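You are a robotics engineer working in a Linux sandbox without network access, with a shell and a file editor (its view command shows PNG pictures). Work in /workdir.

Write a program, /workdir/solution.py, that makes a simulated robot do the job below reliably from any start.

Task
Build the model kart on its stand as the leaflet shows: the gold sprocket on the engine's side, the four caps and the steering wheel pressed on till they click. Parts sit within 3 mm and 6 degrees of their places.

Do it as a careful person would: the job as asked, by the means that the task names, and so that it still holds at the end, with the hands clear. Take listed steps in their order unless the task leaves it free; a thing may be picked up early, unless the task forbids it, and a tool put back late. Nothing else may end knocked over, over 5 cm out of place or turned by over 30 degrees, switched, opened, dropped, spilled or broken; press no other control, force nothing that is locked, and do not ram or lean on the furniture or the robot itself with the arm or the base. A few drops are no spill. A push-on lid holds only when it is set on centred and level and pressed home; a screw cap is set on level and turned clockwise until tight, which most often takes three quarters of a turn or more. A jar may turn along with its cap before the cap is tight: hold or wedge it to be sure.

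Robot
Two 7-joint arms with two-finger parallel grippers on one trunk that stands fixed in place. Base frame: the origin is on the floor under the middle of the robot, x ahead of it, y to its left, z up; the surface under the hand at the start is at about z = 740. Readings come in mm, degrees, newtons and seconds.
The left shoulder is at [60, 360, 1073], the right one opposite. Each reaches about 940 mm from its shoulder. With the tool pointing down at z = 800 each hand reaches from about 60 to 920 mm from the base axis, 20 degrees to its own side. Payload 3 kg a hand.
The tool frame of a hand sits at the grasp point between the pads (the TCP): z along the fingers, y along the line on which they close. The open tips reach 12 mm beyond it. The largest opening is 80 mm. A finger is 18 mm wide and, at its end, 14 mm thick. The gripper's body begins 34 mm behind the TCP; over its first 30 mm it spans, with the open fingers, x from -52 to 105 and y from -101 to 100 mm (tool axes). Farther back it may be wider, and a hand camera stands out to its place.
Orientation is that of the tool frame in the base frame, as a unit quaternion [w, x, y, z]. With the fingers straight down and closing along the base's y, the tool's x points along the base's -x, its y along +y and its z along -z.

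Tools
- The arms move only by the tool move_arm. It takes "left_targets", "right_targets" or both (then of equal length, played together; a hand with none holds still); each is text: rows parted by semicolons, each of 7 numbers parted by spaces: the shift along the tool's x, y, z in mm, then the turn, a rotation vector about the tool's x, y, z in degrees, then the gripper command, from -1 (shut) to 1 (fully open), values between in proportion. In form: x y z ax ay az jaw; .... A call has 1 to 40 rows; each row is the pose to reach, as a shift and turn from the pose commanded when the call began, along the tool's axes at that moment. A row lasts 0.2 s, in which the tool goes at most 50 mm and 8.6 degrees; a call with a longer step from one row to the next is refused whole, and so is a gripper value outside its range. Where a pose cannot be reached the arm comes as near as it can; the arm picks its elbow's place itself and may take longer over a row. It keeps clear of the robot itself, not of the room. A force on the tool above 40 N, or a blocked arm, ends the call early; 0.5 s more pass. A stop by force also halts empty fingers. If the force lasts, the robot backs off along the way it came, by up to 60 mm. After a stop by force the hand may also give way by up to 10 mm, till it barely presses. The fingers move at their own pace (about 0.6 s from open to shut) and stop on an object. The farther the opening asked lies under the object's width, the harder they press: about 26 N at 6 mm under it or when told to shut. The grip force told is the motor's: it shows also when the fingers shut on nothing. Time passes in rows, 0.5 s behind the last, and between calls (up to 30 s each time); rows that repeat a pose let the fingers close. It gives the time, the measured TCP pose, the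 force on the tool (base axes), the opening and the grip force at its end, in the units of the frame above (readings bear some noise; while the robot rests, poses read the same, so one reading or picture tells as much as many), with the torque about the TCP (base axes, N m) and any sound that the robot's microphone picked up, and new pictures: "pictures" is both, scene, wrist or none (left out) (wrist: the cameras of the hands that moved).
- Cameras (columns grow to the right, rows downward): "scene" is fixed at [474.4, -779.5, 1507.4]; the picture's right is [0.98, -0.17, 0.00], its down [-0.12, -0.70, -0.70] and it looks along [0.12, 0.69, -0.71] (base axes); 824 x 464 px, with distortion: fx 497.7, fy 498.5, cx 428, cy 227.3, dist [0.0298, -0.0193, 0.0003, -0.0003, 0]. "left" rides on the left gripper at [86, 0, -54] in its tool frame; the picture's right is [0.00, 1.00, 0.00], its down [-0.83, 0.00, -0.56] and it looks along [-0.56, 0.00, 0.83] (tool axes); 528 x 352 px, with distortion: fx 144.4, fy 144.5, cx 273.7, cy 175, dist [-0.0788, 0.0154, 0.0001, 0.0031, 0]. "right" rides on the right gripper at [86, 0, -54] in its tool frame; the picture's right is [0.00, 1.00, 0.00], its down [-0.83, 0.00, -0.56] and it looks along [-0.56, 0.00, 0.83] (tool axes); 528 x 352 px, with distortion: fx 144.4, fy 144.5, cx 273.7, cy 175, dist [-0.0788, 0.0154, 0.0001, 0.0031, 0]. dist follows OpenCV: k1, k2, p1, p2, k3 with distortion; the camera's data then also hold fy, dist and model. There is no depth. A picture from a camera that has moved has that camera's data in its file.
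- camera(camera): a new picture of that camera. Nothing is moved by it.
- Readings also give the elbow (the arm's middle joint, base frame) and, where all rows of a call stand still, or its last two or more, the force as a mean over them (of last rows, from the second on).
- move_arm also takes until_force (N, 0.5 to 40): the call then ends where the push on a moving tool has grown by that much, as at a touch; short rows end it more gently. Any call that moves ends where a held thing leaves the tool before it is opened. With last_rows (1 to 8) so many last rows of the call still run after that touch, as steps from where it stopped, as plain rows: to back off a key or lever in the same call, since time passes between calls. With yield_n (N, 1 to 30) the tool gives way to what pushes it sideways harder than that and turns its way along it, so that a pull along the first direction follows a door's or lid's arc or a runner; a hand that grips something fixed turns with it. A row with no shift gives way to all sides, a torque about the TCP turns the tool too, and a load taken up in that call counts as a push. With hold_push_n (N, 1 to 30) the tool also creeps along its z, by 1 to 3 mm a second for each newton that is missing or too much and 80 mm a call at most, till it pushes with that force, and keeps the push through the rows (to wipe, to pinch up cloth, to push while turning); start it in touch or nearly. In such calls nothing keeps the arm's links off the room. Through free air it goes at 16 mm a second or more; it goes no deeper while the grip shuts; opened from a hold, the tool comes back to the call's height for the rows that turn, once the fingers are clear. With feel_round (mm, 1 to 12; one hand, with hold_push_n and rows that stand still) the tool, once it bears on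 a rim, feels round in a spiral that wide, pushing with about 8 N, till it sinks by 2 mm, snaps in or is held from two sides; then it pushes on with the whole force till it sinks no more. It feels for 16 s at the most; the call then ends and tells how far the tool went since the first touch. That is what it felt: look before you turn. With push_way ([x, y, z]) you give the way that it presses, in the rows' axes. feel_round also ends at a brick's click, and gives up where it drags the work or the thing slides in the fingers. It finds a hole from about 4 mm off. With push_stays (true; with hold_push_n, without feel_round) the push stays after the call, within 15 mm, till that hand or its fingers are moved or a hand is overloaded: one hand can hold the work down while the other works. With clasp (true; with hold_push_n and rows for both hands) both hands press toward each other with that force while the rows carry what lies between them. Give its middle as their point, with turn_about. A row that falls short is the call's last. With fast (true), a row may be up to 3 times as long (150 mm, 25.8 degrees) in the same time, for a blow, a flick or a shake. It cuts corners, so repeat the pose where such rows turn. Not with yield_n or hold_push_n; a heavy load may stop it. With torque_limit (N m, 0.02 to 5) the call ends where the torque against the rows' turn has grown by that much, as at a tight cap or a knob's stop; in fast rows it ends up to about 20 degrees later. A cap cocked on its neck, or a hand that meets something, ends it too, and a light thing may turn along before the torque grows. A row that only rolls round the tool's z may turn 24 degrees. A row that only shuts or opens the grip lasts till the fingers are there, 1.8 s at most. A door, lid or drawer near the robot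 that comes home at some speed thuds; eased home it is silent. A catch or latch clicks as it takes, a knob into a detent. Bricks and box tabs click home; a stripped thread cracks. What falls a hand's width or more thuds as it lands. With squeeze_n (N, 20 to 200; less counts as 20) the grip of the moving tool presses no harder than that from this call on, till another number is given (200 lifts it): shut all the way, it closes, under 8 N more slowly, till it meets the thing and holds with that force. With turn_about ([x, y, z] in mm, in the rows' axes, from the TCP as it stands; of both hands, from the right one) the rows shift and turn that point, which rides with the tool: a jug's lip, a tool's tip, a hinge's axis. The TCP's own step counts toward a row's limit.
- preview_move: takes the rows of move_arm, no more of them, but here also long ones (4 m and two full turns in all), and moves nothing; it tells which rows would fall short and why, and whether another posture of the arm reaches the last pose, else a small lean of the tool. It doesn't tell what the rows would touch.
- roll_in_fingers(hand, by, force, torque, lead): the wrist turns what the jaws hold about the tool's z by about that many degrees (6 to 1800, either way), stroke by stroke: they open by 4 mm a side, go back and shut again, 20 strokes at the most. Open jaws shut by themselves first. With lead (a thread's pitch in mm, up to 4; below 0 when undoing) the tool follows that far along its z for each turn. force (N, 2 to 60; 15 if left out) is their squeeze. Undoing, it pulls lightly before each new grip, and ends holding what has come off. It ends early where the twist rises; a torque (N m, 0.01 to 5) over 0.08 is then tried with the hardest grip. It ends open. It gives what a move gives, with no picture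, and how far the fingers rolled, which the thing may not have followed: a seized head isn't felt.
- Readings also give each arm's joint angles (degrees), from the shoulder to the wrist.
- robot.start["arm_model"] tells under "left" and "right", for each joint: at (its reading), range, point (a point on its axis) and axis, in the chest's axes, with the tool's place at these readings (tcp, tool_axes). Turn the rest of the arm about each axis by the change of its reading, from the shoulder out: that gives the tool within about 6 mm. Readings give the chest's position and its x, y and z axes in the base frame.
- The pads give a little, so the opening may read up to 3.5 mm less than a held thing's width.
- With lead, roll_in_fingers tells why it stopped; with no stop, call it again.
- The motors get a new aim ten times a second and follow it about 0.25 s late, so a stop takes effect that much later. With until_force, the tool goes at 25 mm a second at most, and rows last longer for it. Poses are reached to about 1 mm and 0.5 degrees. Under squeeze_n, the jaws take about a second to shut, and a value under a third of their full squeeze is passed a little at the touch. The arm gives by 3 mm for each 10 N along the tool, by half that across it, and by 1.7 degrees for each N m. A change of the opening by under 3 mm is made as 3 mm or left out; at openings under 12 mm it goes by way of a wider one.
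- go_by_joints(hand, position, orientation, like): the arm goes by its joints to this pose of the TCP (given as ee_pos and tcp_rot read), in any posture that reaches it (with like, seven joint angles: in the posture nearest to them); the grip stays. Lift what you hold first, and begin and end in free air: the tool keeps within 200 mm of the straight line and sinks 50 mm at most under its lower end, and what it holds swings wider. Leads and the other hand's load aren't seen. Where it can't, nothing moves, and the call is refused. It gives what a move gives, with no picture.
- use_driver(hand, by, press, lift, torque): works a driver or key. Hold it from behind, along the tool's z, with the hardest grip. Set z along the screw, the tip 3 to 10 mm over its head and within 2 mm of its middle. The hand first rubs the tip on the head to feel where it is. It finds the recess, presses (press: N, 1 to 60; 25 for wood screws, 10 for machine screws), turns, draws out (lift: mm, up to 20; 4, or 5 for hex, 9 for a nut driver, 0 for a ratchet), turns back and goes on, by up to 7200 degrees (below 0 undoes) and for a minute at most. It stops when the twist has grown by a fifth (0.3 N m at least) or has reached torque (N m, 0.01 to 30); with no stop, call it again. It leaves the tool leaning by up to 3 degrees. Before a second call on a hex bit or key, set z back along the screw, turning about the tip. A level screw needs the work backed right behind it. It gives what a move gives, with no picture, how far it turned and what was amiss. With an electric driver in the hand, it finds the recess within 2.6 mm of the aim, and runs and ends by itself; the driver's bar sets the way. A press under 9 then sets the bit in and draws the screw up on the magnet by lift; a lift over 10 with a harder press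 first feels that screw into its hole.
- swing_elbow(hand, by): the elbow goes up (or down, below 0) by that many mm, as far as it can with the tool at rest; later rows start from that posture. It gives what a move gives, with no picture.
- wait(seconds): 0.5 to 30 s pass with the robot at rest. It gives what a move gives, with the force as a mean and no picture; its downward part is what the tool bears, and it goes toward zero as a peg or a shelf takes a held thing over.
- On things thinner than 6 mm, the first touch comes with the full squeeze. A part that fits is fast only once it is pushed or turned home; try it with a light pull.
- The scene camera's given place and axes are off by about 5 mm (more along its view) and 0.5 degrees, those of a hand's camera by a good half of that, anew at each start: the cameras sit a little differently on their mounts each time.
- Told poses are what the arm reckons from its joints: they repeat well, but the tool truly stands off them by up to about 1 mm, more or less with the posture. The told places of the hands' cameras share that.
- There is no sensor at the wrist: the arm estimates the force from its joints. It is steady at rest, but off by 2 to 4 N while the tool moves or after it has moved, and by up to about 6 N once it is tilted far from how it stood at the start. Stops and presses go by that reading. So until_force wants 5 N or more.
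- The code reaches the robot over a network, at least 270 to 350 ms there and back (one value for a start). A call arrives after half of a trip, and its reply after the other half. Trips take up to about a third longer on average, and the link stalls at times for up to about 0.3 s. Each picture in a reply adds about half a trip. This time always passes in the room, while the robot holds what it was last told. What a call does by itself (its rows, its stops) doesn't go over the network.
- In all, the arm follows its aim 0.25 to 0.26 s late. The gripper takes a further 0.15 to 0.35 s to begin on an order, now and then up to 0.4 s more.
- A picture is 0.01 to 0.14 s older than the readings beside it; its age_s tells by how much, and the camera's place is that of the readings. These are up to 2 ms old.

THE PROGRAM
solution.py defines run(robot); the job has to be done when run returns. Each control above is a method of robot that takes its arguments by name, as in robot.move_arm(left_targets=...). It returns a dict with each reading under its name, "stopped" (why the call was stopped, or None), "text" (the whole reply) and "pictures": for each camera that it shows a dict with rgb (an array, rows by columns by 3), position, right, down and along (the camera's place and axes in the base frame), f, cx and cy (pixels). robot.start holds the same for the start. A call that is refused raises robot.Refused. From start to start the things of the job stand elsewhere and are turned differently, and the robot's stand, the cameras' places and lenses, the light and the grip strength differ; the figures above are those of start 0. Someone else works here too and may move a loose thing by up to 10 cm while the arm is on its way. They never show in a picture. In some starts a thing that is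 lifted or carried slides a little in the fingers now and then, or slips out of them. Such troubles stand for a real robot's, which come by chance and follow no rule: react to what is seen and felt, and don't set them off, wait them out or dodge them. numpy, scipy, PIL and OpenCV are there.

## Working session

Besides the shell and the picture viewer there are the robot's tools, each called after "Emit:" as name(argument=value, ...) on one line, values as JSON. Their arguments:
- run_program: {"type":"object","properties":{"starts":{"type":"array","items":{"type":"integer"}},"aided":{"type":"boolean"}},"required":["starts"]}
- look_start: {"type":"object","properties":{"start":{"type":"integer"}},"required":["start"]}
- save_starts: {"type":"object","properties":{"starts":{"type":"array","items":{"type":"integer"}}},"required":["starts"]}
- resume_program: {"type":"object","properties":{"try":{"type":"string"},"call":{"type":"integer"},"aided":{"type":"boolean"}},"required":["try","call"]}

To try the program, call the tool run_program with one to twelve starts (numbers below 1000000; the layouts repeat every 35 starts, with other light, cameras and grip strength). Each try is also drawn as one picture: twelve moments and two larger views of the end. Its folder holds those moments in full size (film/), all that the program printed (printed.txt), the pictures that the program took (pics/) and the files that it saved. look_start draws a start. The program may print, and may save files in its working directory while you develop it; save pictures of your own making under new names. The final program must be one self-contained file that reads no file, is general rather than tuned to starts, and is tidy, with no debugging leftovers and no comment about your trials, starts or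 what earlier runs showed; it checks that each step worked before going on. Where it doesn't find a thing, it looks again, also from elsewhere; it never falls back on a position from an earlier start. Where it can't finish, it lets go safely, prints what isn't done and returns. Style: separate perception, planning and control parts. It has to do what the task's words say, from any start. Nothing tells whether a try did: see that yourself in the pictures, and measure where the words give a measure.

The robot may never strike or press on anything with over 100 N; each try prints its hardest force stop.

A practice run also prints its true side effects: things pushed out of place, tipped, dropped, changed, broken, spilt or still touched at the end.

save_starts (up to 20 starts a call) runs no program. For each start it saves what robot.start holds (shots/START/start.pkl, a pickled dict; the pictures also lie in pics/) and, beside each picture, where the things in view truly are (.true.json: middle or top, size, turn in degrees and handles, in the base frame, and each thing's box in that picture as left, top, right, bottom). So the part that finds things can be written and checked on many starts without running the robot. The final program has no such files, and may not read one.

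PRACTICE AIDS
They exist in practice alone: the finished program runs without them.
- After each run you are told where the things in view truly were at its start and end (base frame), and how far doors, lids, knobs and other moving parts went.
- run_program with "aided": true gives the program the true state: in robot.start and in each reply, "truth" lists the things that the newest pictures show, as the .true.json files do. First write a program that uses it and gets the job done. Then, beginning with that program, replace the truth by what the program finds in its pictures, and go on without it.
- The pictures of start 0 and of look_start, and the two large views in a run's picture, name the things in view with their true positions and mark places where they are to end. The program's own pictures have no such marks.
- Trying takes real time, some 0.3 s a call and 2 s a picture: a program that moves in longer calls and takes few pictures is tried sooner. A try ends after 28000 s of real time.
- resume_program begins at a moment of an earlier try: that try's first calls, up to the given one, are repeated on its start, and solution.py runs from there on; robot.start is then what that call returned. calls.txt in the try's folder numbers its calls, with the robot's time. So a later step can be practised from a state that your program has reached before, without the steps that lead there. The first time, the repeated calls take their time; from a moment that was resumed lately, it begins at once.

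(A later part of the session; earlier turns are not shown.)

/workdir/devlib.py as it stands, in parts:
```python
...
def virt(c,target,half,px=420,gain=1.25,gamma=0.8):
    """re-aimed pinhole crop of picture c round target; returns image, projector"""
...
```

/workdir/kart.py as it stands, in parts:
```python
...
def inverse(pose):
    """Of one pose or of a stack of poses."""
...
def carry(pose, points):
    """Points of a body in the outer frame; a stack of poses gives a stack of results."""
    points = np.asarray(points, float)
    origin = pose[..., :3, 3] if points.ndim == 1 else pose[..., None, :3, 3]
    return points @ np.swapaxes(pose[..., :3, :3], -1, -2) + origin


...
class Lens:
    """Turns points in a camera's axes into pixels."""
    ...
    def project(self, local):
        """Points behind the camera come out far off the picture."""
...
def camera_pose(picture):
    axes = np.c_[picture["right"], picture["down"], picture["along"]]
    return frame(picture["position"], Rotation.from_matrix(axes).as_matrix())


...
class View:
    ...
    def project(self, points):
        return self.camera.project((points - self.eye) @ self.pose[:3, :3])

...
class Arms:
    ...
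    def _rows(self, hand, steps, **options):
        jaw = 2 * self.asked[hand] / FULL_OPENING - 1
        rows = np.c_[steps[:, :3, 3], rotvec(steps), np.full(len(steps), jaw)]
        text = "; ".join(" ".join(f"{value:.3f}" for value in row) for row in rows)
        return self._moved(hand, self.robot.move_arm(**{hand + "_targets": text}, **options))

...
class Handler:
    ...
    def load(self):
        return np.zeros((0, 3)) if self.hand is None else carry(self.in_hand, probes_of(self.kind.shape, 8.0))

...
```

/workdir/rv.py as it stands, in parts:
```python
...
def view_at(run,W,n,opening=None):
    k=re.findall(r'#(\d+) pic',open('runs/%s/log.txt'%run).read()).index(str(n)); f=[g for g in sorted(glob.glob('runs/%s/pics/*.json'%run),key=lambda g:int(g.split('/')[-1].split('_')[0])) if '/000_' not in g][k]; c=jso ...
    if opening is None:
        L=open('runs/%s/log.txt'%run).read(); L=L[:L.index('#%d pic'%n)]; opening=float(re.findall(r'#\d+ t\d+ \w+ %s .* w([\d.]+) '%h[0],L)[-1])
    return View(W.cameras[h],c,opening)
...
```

View /workdir/v/a.png

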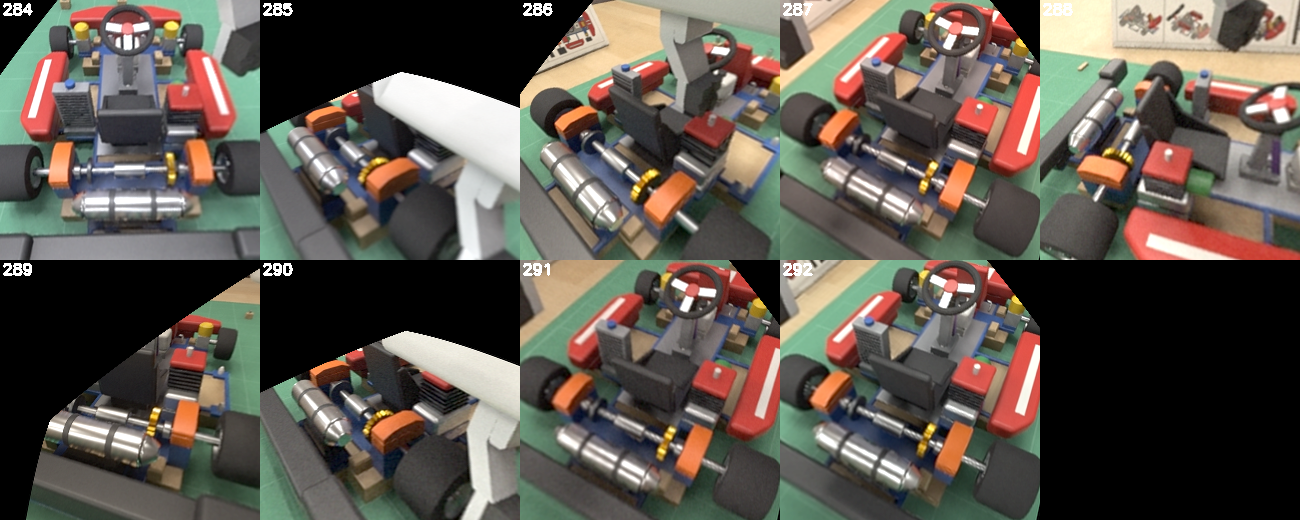

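View /workdir/runs/052_start289/film.png

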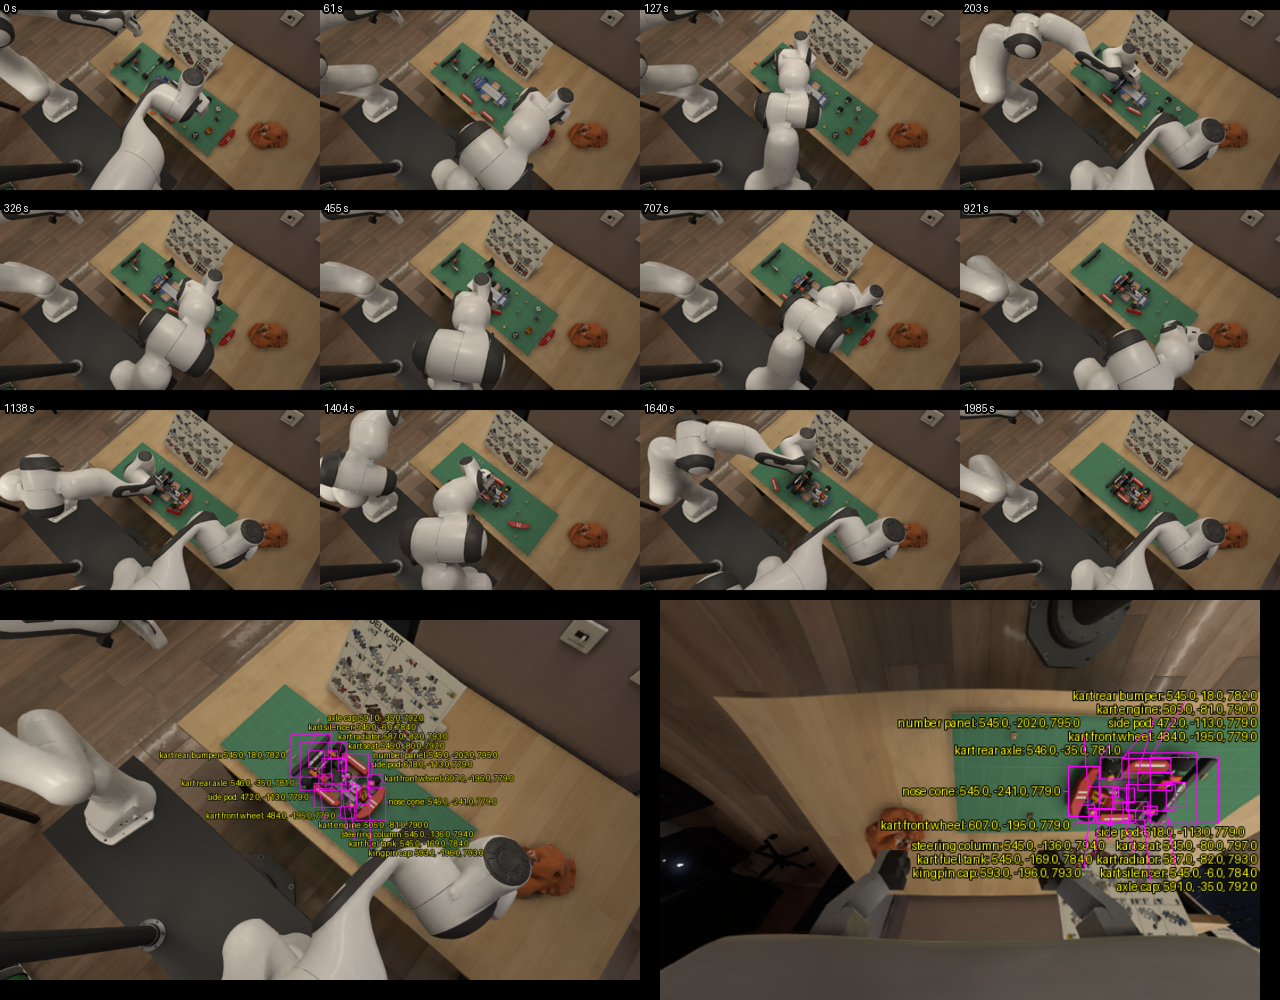

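```bash
cd /workdir; export OMP_NUM_THREADS=1 OPENBLAS_NUM_THREADS=1; cat > strip.py <<'E'
# python strip.py RUN t0 t1 [step] : wrist pictures between two robot times
import sys,glob,cv2,numpy as np
run,t0,t1=sys.argv[1],float(sys.argv[2]),float(sys.argv[3]); step=int(sys.argv[4]) if len(sys.argv)>4 else 1
T=[float(l.split()[1]) for l in open('runs/%s/calls.txt'%run) if 'camera' in l]
F=[g for g in sorted(glob.glob('runs/%s/pics/*.png'%run),key=lambda g:int(g.split('/')[-1].split('_')[0])) if '/000_' not in g]
S=[(t,f) for t,f in zip(T,F) if t0<=t<=t1][::step]; print(len(T),len(F),len(S)); ims=[]
for t,f in S:
    im=cv2.resize(cv2.imread(f)[20:300,110:430],None,fx=.72,fy=.72,interpolation=cv2.INTER_AREA); cv2.putText(im,'%.0f %s'%(t,f.split('_')[-1][0]),(2,14),0,.5,(0,255,255),2); ims.append(im)
while len(ims)%7: ims.append(0*ims[0])
cv2.imwrite('v/a.png',np.vstack([np.hstack(ims[i:i+7]) for i in range(0,len(ims),7)]))
E
python strip.py 052_start289 1130 1330
```

```text
298 298 26
```

View /workdir/v/a.png

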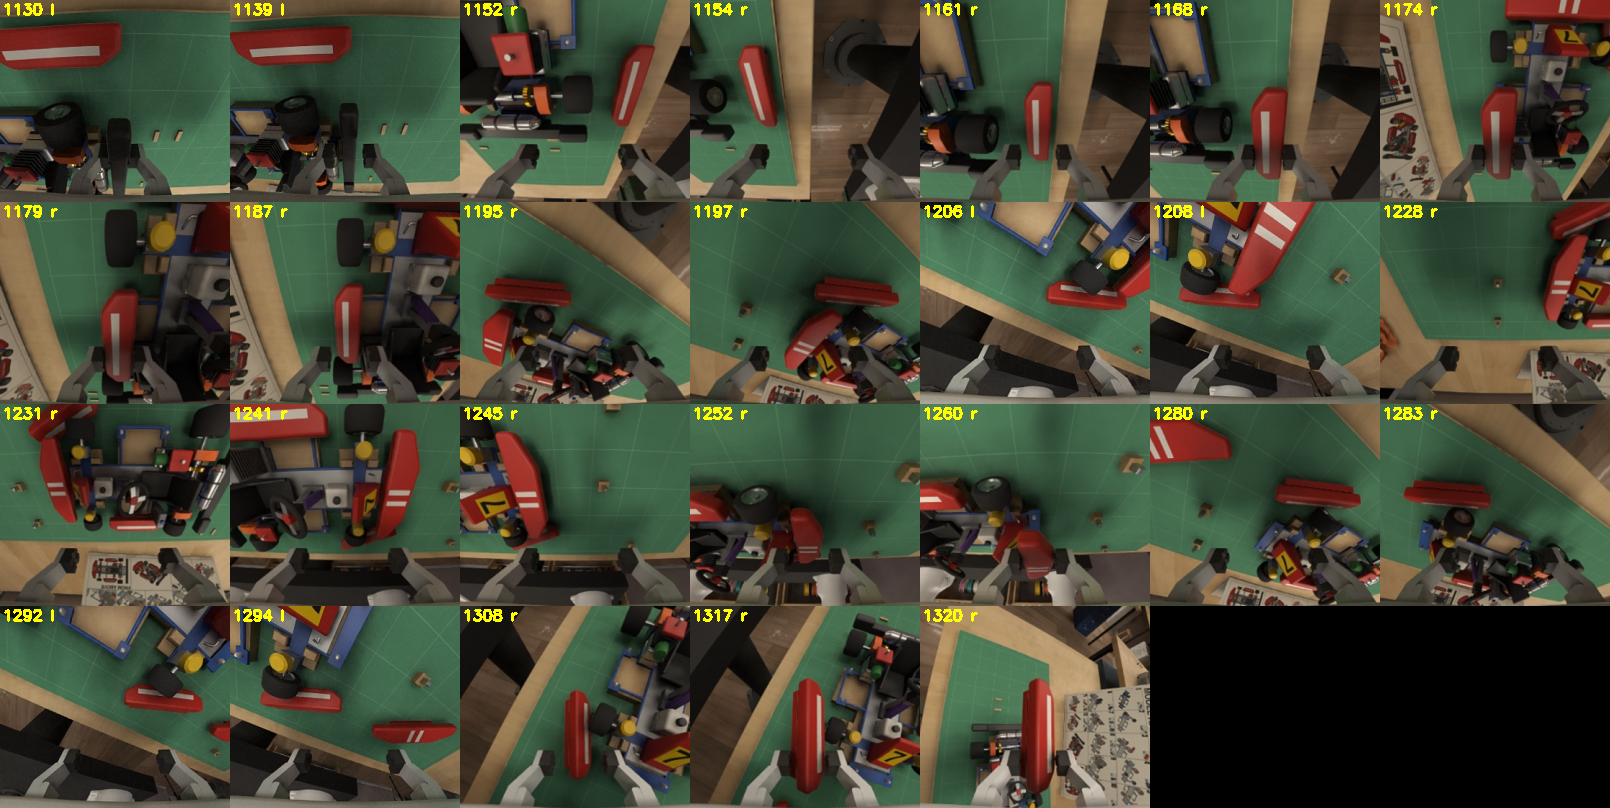

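```bash
cd /workdir; export OMP_NUM_THREADS=1 OPENBLAS_NUM_THREADS=1; cat > t9.py <<'E'
import glob,cv2,json,numpy as np
from kart import *
from devlib import virt
run='052_start289'
T=[float(l.split()[1]) for l in open('runs/%s/calls.txt'%run) if 'camera' in l]
F=[g for g in sorted(glob.glob('runs/%s/pics/*.json'%run),key=lambda g:int(g.split('/')[-1].split('_')[0])) if '/000_' not in g]
p=np.array([425,-208,760.]); S=[]
for t,f in zip(T,F):
    if t>1200: break
    c=json.load(open(f)); c['rgb']=np.zeros((352,528,3),np.uint8); loc=carry(inverse(camera_pose(c)),p)
    if loc[2]<30: continue
    x,y=Lens(c).project(loc)
    if 20<x<508 and 10<y<240 and np.linalg.norm(loc)<420: S.append((t,f))
print(len(S),[round(t) for t,f in S])
keep=[]; last=-99
for t,f in S:
    if t-last>22: keep.append((t,f)); last=t
ims=[]
for t,f in keep[:32]:
    c=json.load(open(f)); c['rgb']=cv2.imread(f[:-4]+'png')[...,::-1].copy()
    im=virt(c,p,110,190,1.3,1)[0]; cv2.putText(im,'%.0f'%t,(2,14),0,.5,(0,255,255),2); ims.append(im)
while len(ims)%8: ims.append(0*ims[0])
cv2.imwrite('v/a.png',np.vstack([np.hstack(ims[i:i+8]) for i in range(0,len(ims),8)]))
E
python t9.py
```

```text
79 [9, 46, 48, 50, 52, 82, 84, 87, 89, 171, 174, 180, 188, 192, 275, 278, 302, 304, 324, 326, 342, 345, 356, 391, 393, 414, 416, 418, 430, 432, 442, 444, 453, 455, 464, 471, 473, 476, 487, 534, 536, 542, 549, 552, 555, 677, 682, 690, 699, 720, 723, 731, 736, 738, 809, 813, 821, 827, 829, 848, 851, 874, 876, 885, 887, 967, 969, 978, 980, 1042, 1045, 1053, 1078, 1081, 1089, 1127, 1174, 1195, 1197]
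```

View /workdir/v/a.png

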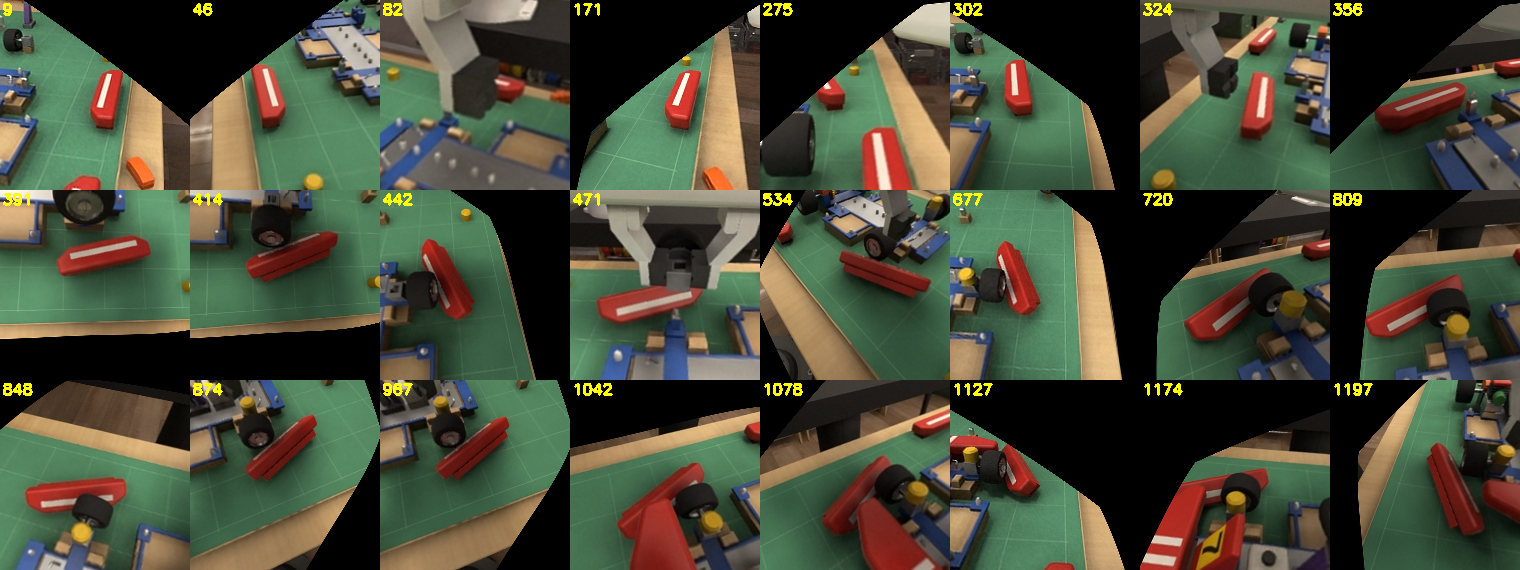

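```bash
cd /workdir; python strip.py 052_start289 300 490; sed -n '/^16[0-9] /p;/^17[0-9] /p' runs/052_start289/calls.txt | tr '\n' ';' | sed 's/move_arm/m/g;s/camera/c/g'
```

```text
298 298 31
160 323.7 s m;161 324.0 s c;162 325.8 s m;163 326.1 s c;164 328.9 s m;165 330.9 s m;166 331.2 s c;167 333.7 s m;168 335.8 s m;169 337.6 s m;170 338.9 s m;171 339.2 s c;172 341.8 s m;173 342.1 s c;174 344.3 s m;175 344.6 s c;176 346.1 s m;177 347.4 s m;178 353.1 s m;179 354.3 s m;
```

View /workdir/v/a.png

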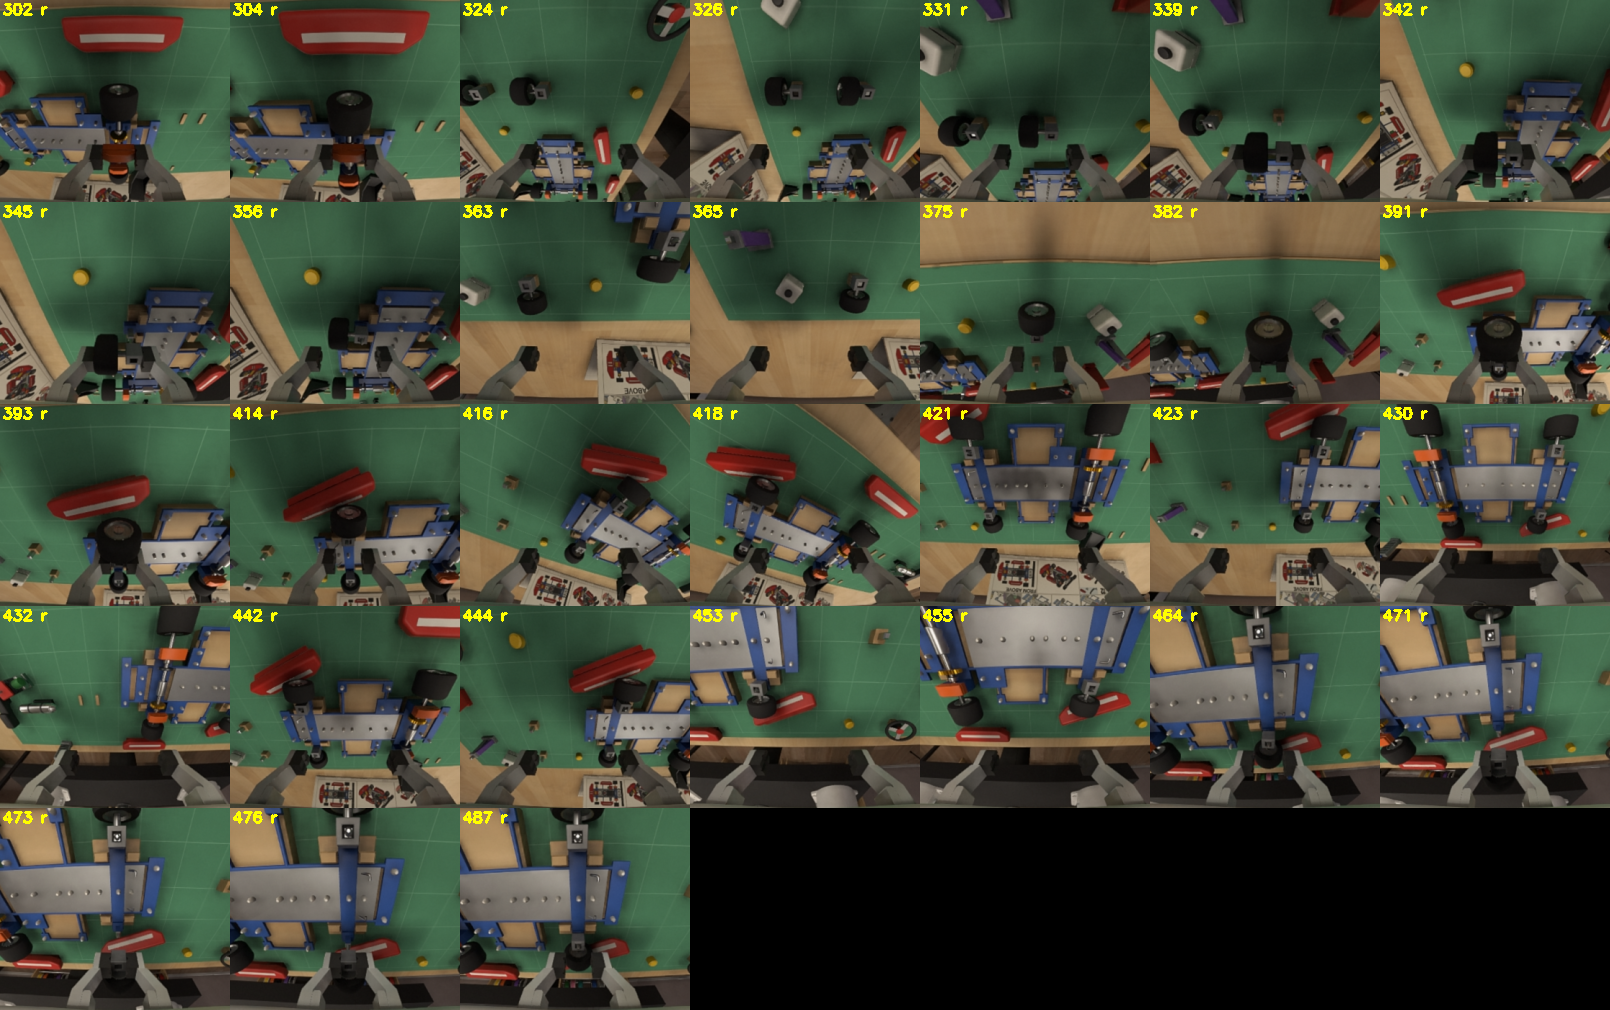

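```bash
cd /workdir; cat src/88_handler.py; sed -n '/^def paintwork/,/^def /p' src/*.py
```

```text
# ======================================================================================
# Control: handling one part
# ======================================================================================

FEELING_REACH, FEELING_FORCE = 4, 8
LOWEST_SEAT, HIGHEST_SEAT, WIDEST_MISS, SLIDE_SCORE = -4.0, 5.0, 6.5, 0.2
HELD_PRESSES, TIP_PRESSES = (20, 25, 30), (30,)


class Handler:
    """Takes, carries and leaves one part at a time.

    While it holds one, hand and kind tell which; gripped is its pose in the hand as taken, in_hand as last seen.
    """

    def __init__(self, scout):
        self.scout, self.pilot, self.arms, self.world = scout, scout.pilot, scout.arms, scout.world
        self.hand = self.kind = self.gripped = self.in_hand = None
        self.slides = 0

    @property
    def pose(self):
        """Where the held part is."""
        return self.arms.pose(self.hand) @ self.in_hand

    @property
    def hold(self):
        return Hold(self.kind, self.in_hand, self.arms.opening(self.hand))

    @property
    def load(self):
        return np.zeros((0, 3)) if self.hand is None else carry(self.in_hand, probes_of(self.kind.shape, 8.0))

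    def _above(self, tool, opening, least=25.0):
        """The pose above a tool pose that is clear of everything."""
        probes = np.vstack([hand_probes(opening), self.load])
        lift = self.pilot.planner().room.lift(carry(tool, probes)) + HEADROOM * (self.hand is not None)
        return shift(z=max(least, lift)) @ tool

    def _tool_for(self, pose, height=0.0):
        """The tool pose that holds the part at some height above a pose."""
        return shift(z=height) @ pose @ inverse(self.in_hand)

    def _bring_over(self, stop):
        return self.pilot.go(self.hand, self._above(self._tool_for(stop.pose), stop.opening), self.load)

    def _look_at_hold(self, refine=True):
        """Checks that the part hasn't slid in the fingers; gives the view."""
        view = self.scout.view(self.hand)
        near, best = place_in_hand(self.kind, self.in_hand, view)
        slid = best.score > near.score + SLIDE_SCORE * (1 + self.slides / 2)
        note("in hand", tell(inverse(view.tool) @ near.pose @ inverse(self.in_hand)), round(near.score, 2), show(near), *(("SLID" if slid else "other", round(best.score, 2), show(best)) if best.score > near.score + 0.1 else ()))  #dev
        if slid or refine:
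            self.in_hand = inverse(view.tool) @ (best if slid else near).pose
        if slid:
            self.slides += 1
            raise Slip
        return view

    def _let_go(self, opening):
        """Opens the hand and draws it up; tells which hand that was."""
        hand, self.hand = self.hand, None
        self.arms.set_opening(hand, opening)
        self.arms.glide(hand, shift(z=25) @ self.arms.pose(hand), step=7)
        return hand

    def pick(self, part, plan, views):
        """Takes the part and lifts it; tells whether that worked."""
        arms, stop, hand = self.arms, plan.pick, plan.pick.hand
        arms.asked[hand] = stop.opening
        above = self._above(stop.tool, stop.opening)
        if not self.pilot.go(hand, above):
            return False
        pose = self.world.confirm(part, stop.pose, views, self.scout.view(hand))
        if pose is None:
            return False
        tool = pose @ inverse(stop.pose) @ stop.tool
        reached = arms.creep(hand, tool)
        if reached and not arms.is_at(hand, tool, 0.9):
            arms.creep(hand, tool)
        note("reach", reached, tell(inverse(tool) @ arms.pose(hand)))  #dev
        if reached and arms.grip(hand, plan.width):
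            note("grip", arms.opening(hand), plan.width)  #dev
            self.world.loose.remove(part)
            self.hand, self.kind = hand, part.kind
            self.gripped = self.in_hand = part.kind.as_gripped(inverse(arms.pose(hand)) @ pose, arms.opening(hand))
            self.gripped[1, 3] += (inverse(tool) @ pose - inverse(arms.pose(hand)) @ pose)[1, 3]
            if arms.creep(hand, shift(z=16) @ tool, force=2 * TOUCH):
                arms.glide(hand, self._above(tool, stop.opening, 40), rest=1)
                self._look_at_hold()
                return True
            self.world.loose.append(part)
            self.hand = None
        note("pick failed", arms.opening(hand), plan.width)  #dev
        arms.set_opening(hand, stop.opening)
        arms.glide(hand, above, step=10)
        return False

    def stop_for(self, stop):
        """The planned stop, or a new one if the part doesn't sit in the hand as planned; None if there is none."""
        distance, angle = gap_between(self._tool_for(stop.pose), stop.tool)
        if distance < 3 and angle < 6:
            return stop
        note("replanning", distance, angle)  #dev
        return self.pilot.planner().release(self.hand, self.hold, stop.pose)

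    def set_down(self, stop):
        """Leaves the part on the mat."""
        if self._bring_over(stop):
            self.arms.creep(self.hand, self._tool_for(stop.pose, 4))
            self.arms.creep(self.hand, self._tool_for(stop.pose, -1), step=1)
            self.world.loose.append(self.world.fallen(self.kind, self.pose))
            self._let_go(stop.opening)

    def _lay_aside(self):
        """Leaves the part on any free spot, upright if that can be."""
        for stop in self.pilot.planner().ways_down(self.hand, self.hold):
            self.set_down(stop)
            if self.hand is None:
                return
        raise Trouble(f"there is no place to put the {self.kind.name} down")

    def hand_over(self, plan):
        """Passes the part to the other hand in the air."""
        arms, giver, taker = self.arms, plan.put, plan.onward.pick
        if not self.pilot.go(giver.hand, self._tool_for(giver.pose), self.load):
            return
        self._look_at_hold()
        tool = self.pose @ inverse(taker.pose) @ taker.tool
        arms.asked[taker.hand] = taker.opening
        leaving = taker
        try:
            if (self.pilot.go(taker.hand, tool @ shift(z=-60), alone=False) and arms.creep(taker.hand, tool)
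                    and arms.grip(taker.hand, plan.onward.width)):
                self.hand, self.in_hand, leaving = taker.hand, inverse(tool) @ self.pose, giver
        finally:
            note("hand over", leaving is giver, arms.opening(taker.hand), plan.onward.width, tell(inverse(tool) @ arms.pose(taker.hand)))  #dev
            arms.set_opening(leaving.hand, leaving.opening)
            arms.glide(leaving.hand, arms.pose(leaving.hand) @ shift(z=-70), step=14)
            self.pilot.park(leaving.hand)
        self._look_at_hold()

    def insert(self, stop):
        """Puts the part on its pegs and lets go; tells whether it is home. If it won't go on, it stays in the hand."""
        arms, kind, clicks = self.arms, self.kind, self.arms.clicks
        goal = self._put_on(inverse(self.world.chassis) @ stop.pose) if self._bring_over(stop) else None
        if goal is None:
            return False
        if kind.clicks:
            with contextlib.suppress(Slip):
                self._press(self.hand, HELD_PRESSES, clicks)
        hand, left = self._let_go(stop.opening), Sighting(kind, goal, 0)
        self.world.loose.append(left)
        self.slides = 0
        if kind.clicks:
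            if arms.clicks == clicks:
                self._press_with_tips(hand, kind, goal, clicks)
            found = None if arms.clicks > clicks else left
        else:
            found = self.scout.doubt(kind, goal, [self.scout.view(hand)], left)
        self.world.loose.remove(left)
        self.world.loose += [] if found is None else [found]
        return found is None

    def _put_on(self, spot):
        """Brings the part down onto a spot of the chassis; gives its pose there, or None if it won't go on."""
        self._look_at_hold(refine=False)
        for _ in range(2):
            goal = self._aim(spot)
            if goal is None or self._lower(goal):
                return goal
        return None

    def _aim(self, spot):
        """Holds the part just over its pegs; gives its goal as it shows from there, or None if something is in the way."""
        goal, height = self.world.chassis @ spot, self.kind.depth + 4
        for _ in range(3):
            self.arms.creep(self.hand, self._tool_for(goal, height), force=1.5 * TOUCH)
            hindered = (self.pose - goal)[2, 3] > height + 3
            view = self._look_at_hold()
            if hindered:
                note("hindered", tell(inverse(goal) @ self.pose))  #dev
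                return None
            goal = self.world.follow_chassis([view], [(self.kind.shape, self.pose)]) @ spot
            note("aim", tell(inverse(goal) @ self.pose))  #dev
            if np.linalg.norm((self.pose - goal)[:2, 3]) < 2.5:
                break
        tool = self.arms.pose(self.hand)
        reckoned, seen = (tool @ self.gripped - self.world.chassis @ spot)[2, 3], (self.pose - goal)[2, 3]
        self.in_hand = inverse(tool) @ shift(z=(reckoned - seen) / 2) @ self.pose
        return goal

    def _lower(self, goal):
        """Brings the part down, feeling for the pegs if it comes to rest on them; lifts it again unless it went on."""
        arms, hand, depth = self.arms, self.hand, self.kind.depth
        ready, seated = self._tool_for(goal, depth + 2), min(depth / 2, HIGHEST_SEAT)
        if arms.creep(hand, ready) and not arms.is_at(hand, ready, 0.8):
            arms.creep(hand, ready)
        before, (aside, height) = np.inf, self._sink(ready, goal)
        while seated < height < min(depth + 3, before - 1.5) and aside < WIDEST_MISS:
            arms.push_down(hand, FEELING_FORCE, 3, feel_round=FEELING_REACH)
            before, (aside, height) = height, self._sink(arms.pose(hand), goal)
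        if LOWEST_SEAT < height < seated and aside < WIDEST_MISS:
            return True
        arms.creep(hand, shift(z=max(depth + 4 - height, 3)) @ arms.pose(hand), force=2 * TOUCH)
        return False

    def _sink(self, tool, goal):
        """Goes down from a tool pose till the part bears on something; gives how far it is beside and above its goal."""
        self.arms.creep(self.hand, shift(z=LOWEST_SEAT - 2 - (tool @ self.in_hand - goal)[2, 3]) @ tool, step=1)
        miss = (self.pose - goal)[:3, 3]
        note("down", np.round(miss @ self.world.chassis[:3, :3], 1))  #dev
        return np.linalg.norm(miss[:2]), miss[2]

    def _press(self, hand, forces, clicks):
        """Pushes down ever harder till there is a new click, and eases off."""
        for force in forces:
            if self.arms.clicks == clicks:
                self.arms.push_down(hand, force, 12)
        self.arms.push_down(hand, 4, 5)

    def _press_with_tips(self, hand, kind, goal, clicks):
        arms = self.arms
        tool = tips_on([*goal[:2, 3], tops(kind.shape, goal, goal[None, :2, 3])[0]], arms.pose(hand))
        arms.glide(hand, shift(z=20) @ arms.pose(hand), step=10)
        arms.set_opening(hand, 0)
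        arms.creep(hand, shift(z=12) @ tool)
        arms.creep(hand, shift(z=-4) @ tool, step=1)
        if (arms.pose(hand) - tool)[2, 3] < HIGHEST_SEAT + 1:
            self._press(hand, TIP_PRESSES, clicks)
        arms.glide(hand, shift(z=30) @ tool, step=7)

    def empty_hand(self):
        """Puts down what is still in the fingers, or notes where it fell."""
        while self.hand is not None:
            with contextlib.suppress(Slip):
                tool, opening = self.arms.pose(self.hand), self.arms.opening(self.hand)
                if opening > 2:
                    self.arms.creep(self.hand, self._above(tool, opening, 5), force=2 * TOUCH)
                    self._lay_aside()
                else:
                    note("fell", show(Sighting(self.kind, self.pose, 0)))  #dev
                    self.world.loose.append(self.world.fallen(self.kind, self.pose))
                    self._let_go(0)


def paintwork(shape, pose, views, others):
    """From -1 to 1: how well the views show a body's paints where nothing hides it."""
    votes = []
    for view in views:
        rows = visible_skin(shape, carry(inverse(pose), view.eye), 200)
        points = carry(pose, shape.skin[rows])
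        pixels, depth = view.project(points), first_hit([*view.fingers, *others], view.eye, unit(points - view.eye))[0]
        shown = view.camera.holds(pixels) & (depth > np.linalg.norm(points - view.eye, axis=1) - 1)
        votes += list(VOTES[shape.skin_colour[rows], tones_of(sample(view.image, pixels[None])[0])][shown])
    return sum(votes) / (len(votes) + 5)


def hollowness(kind, pose, views):
```

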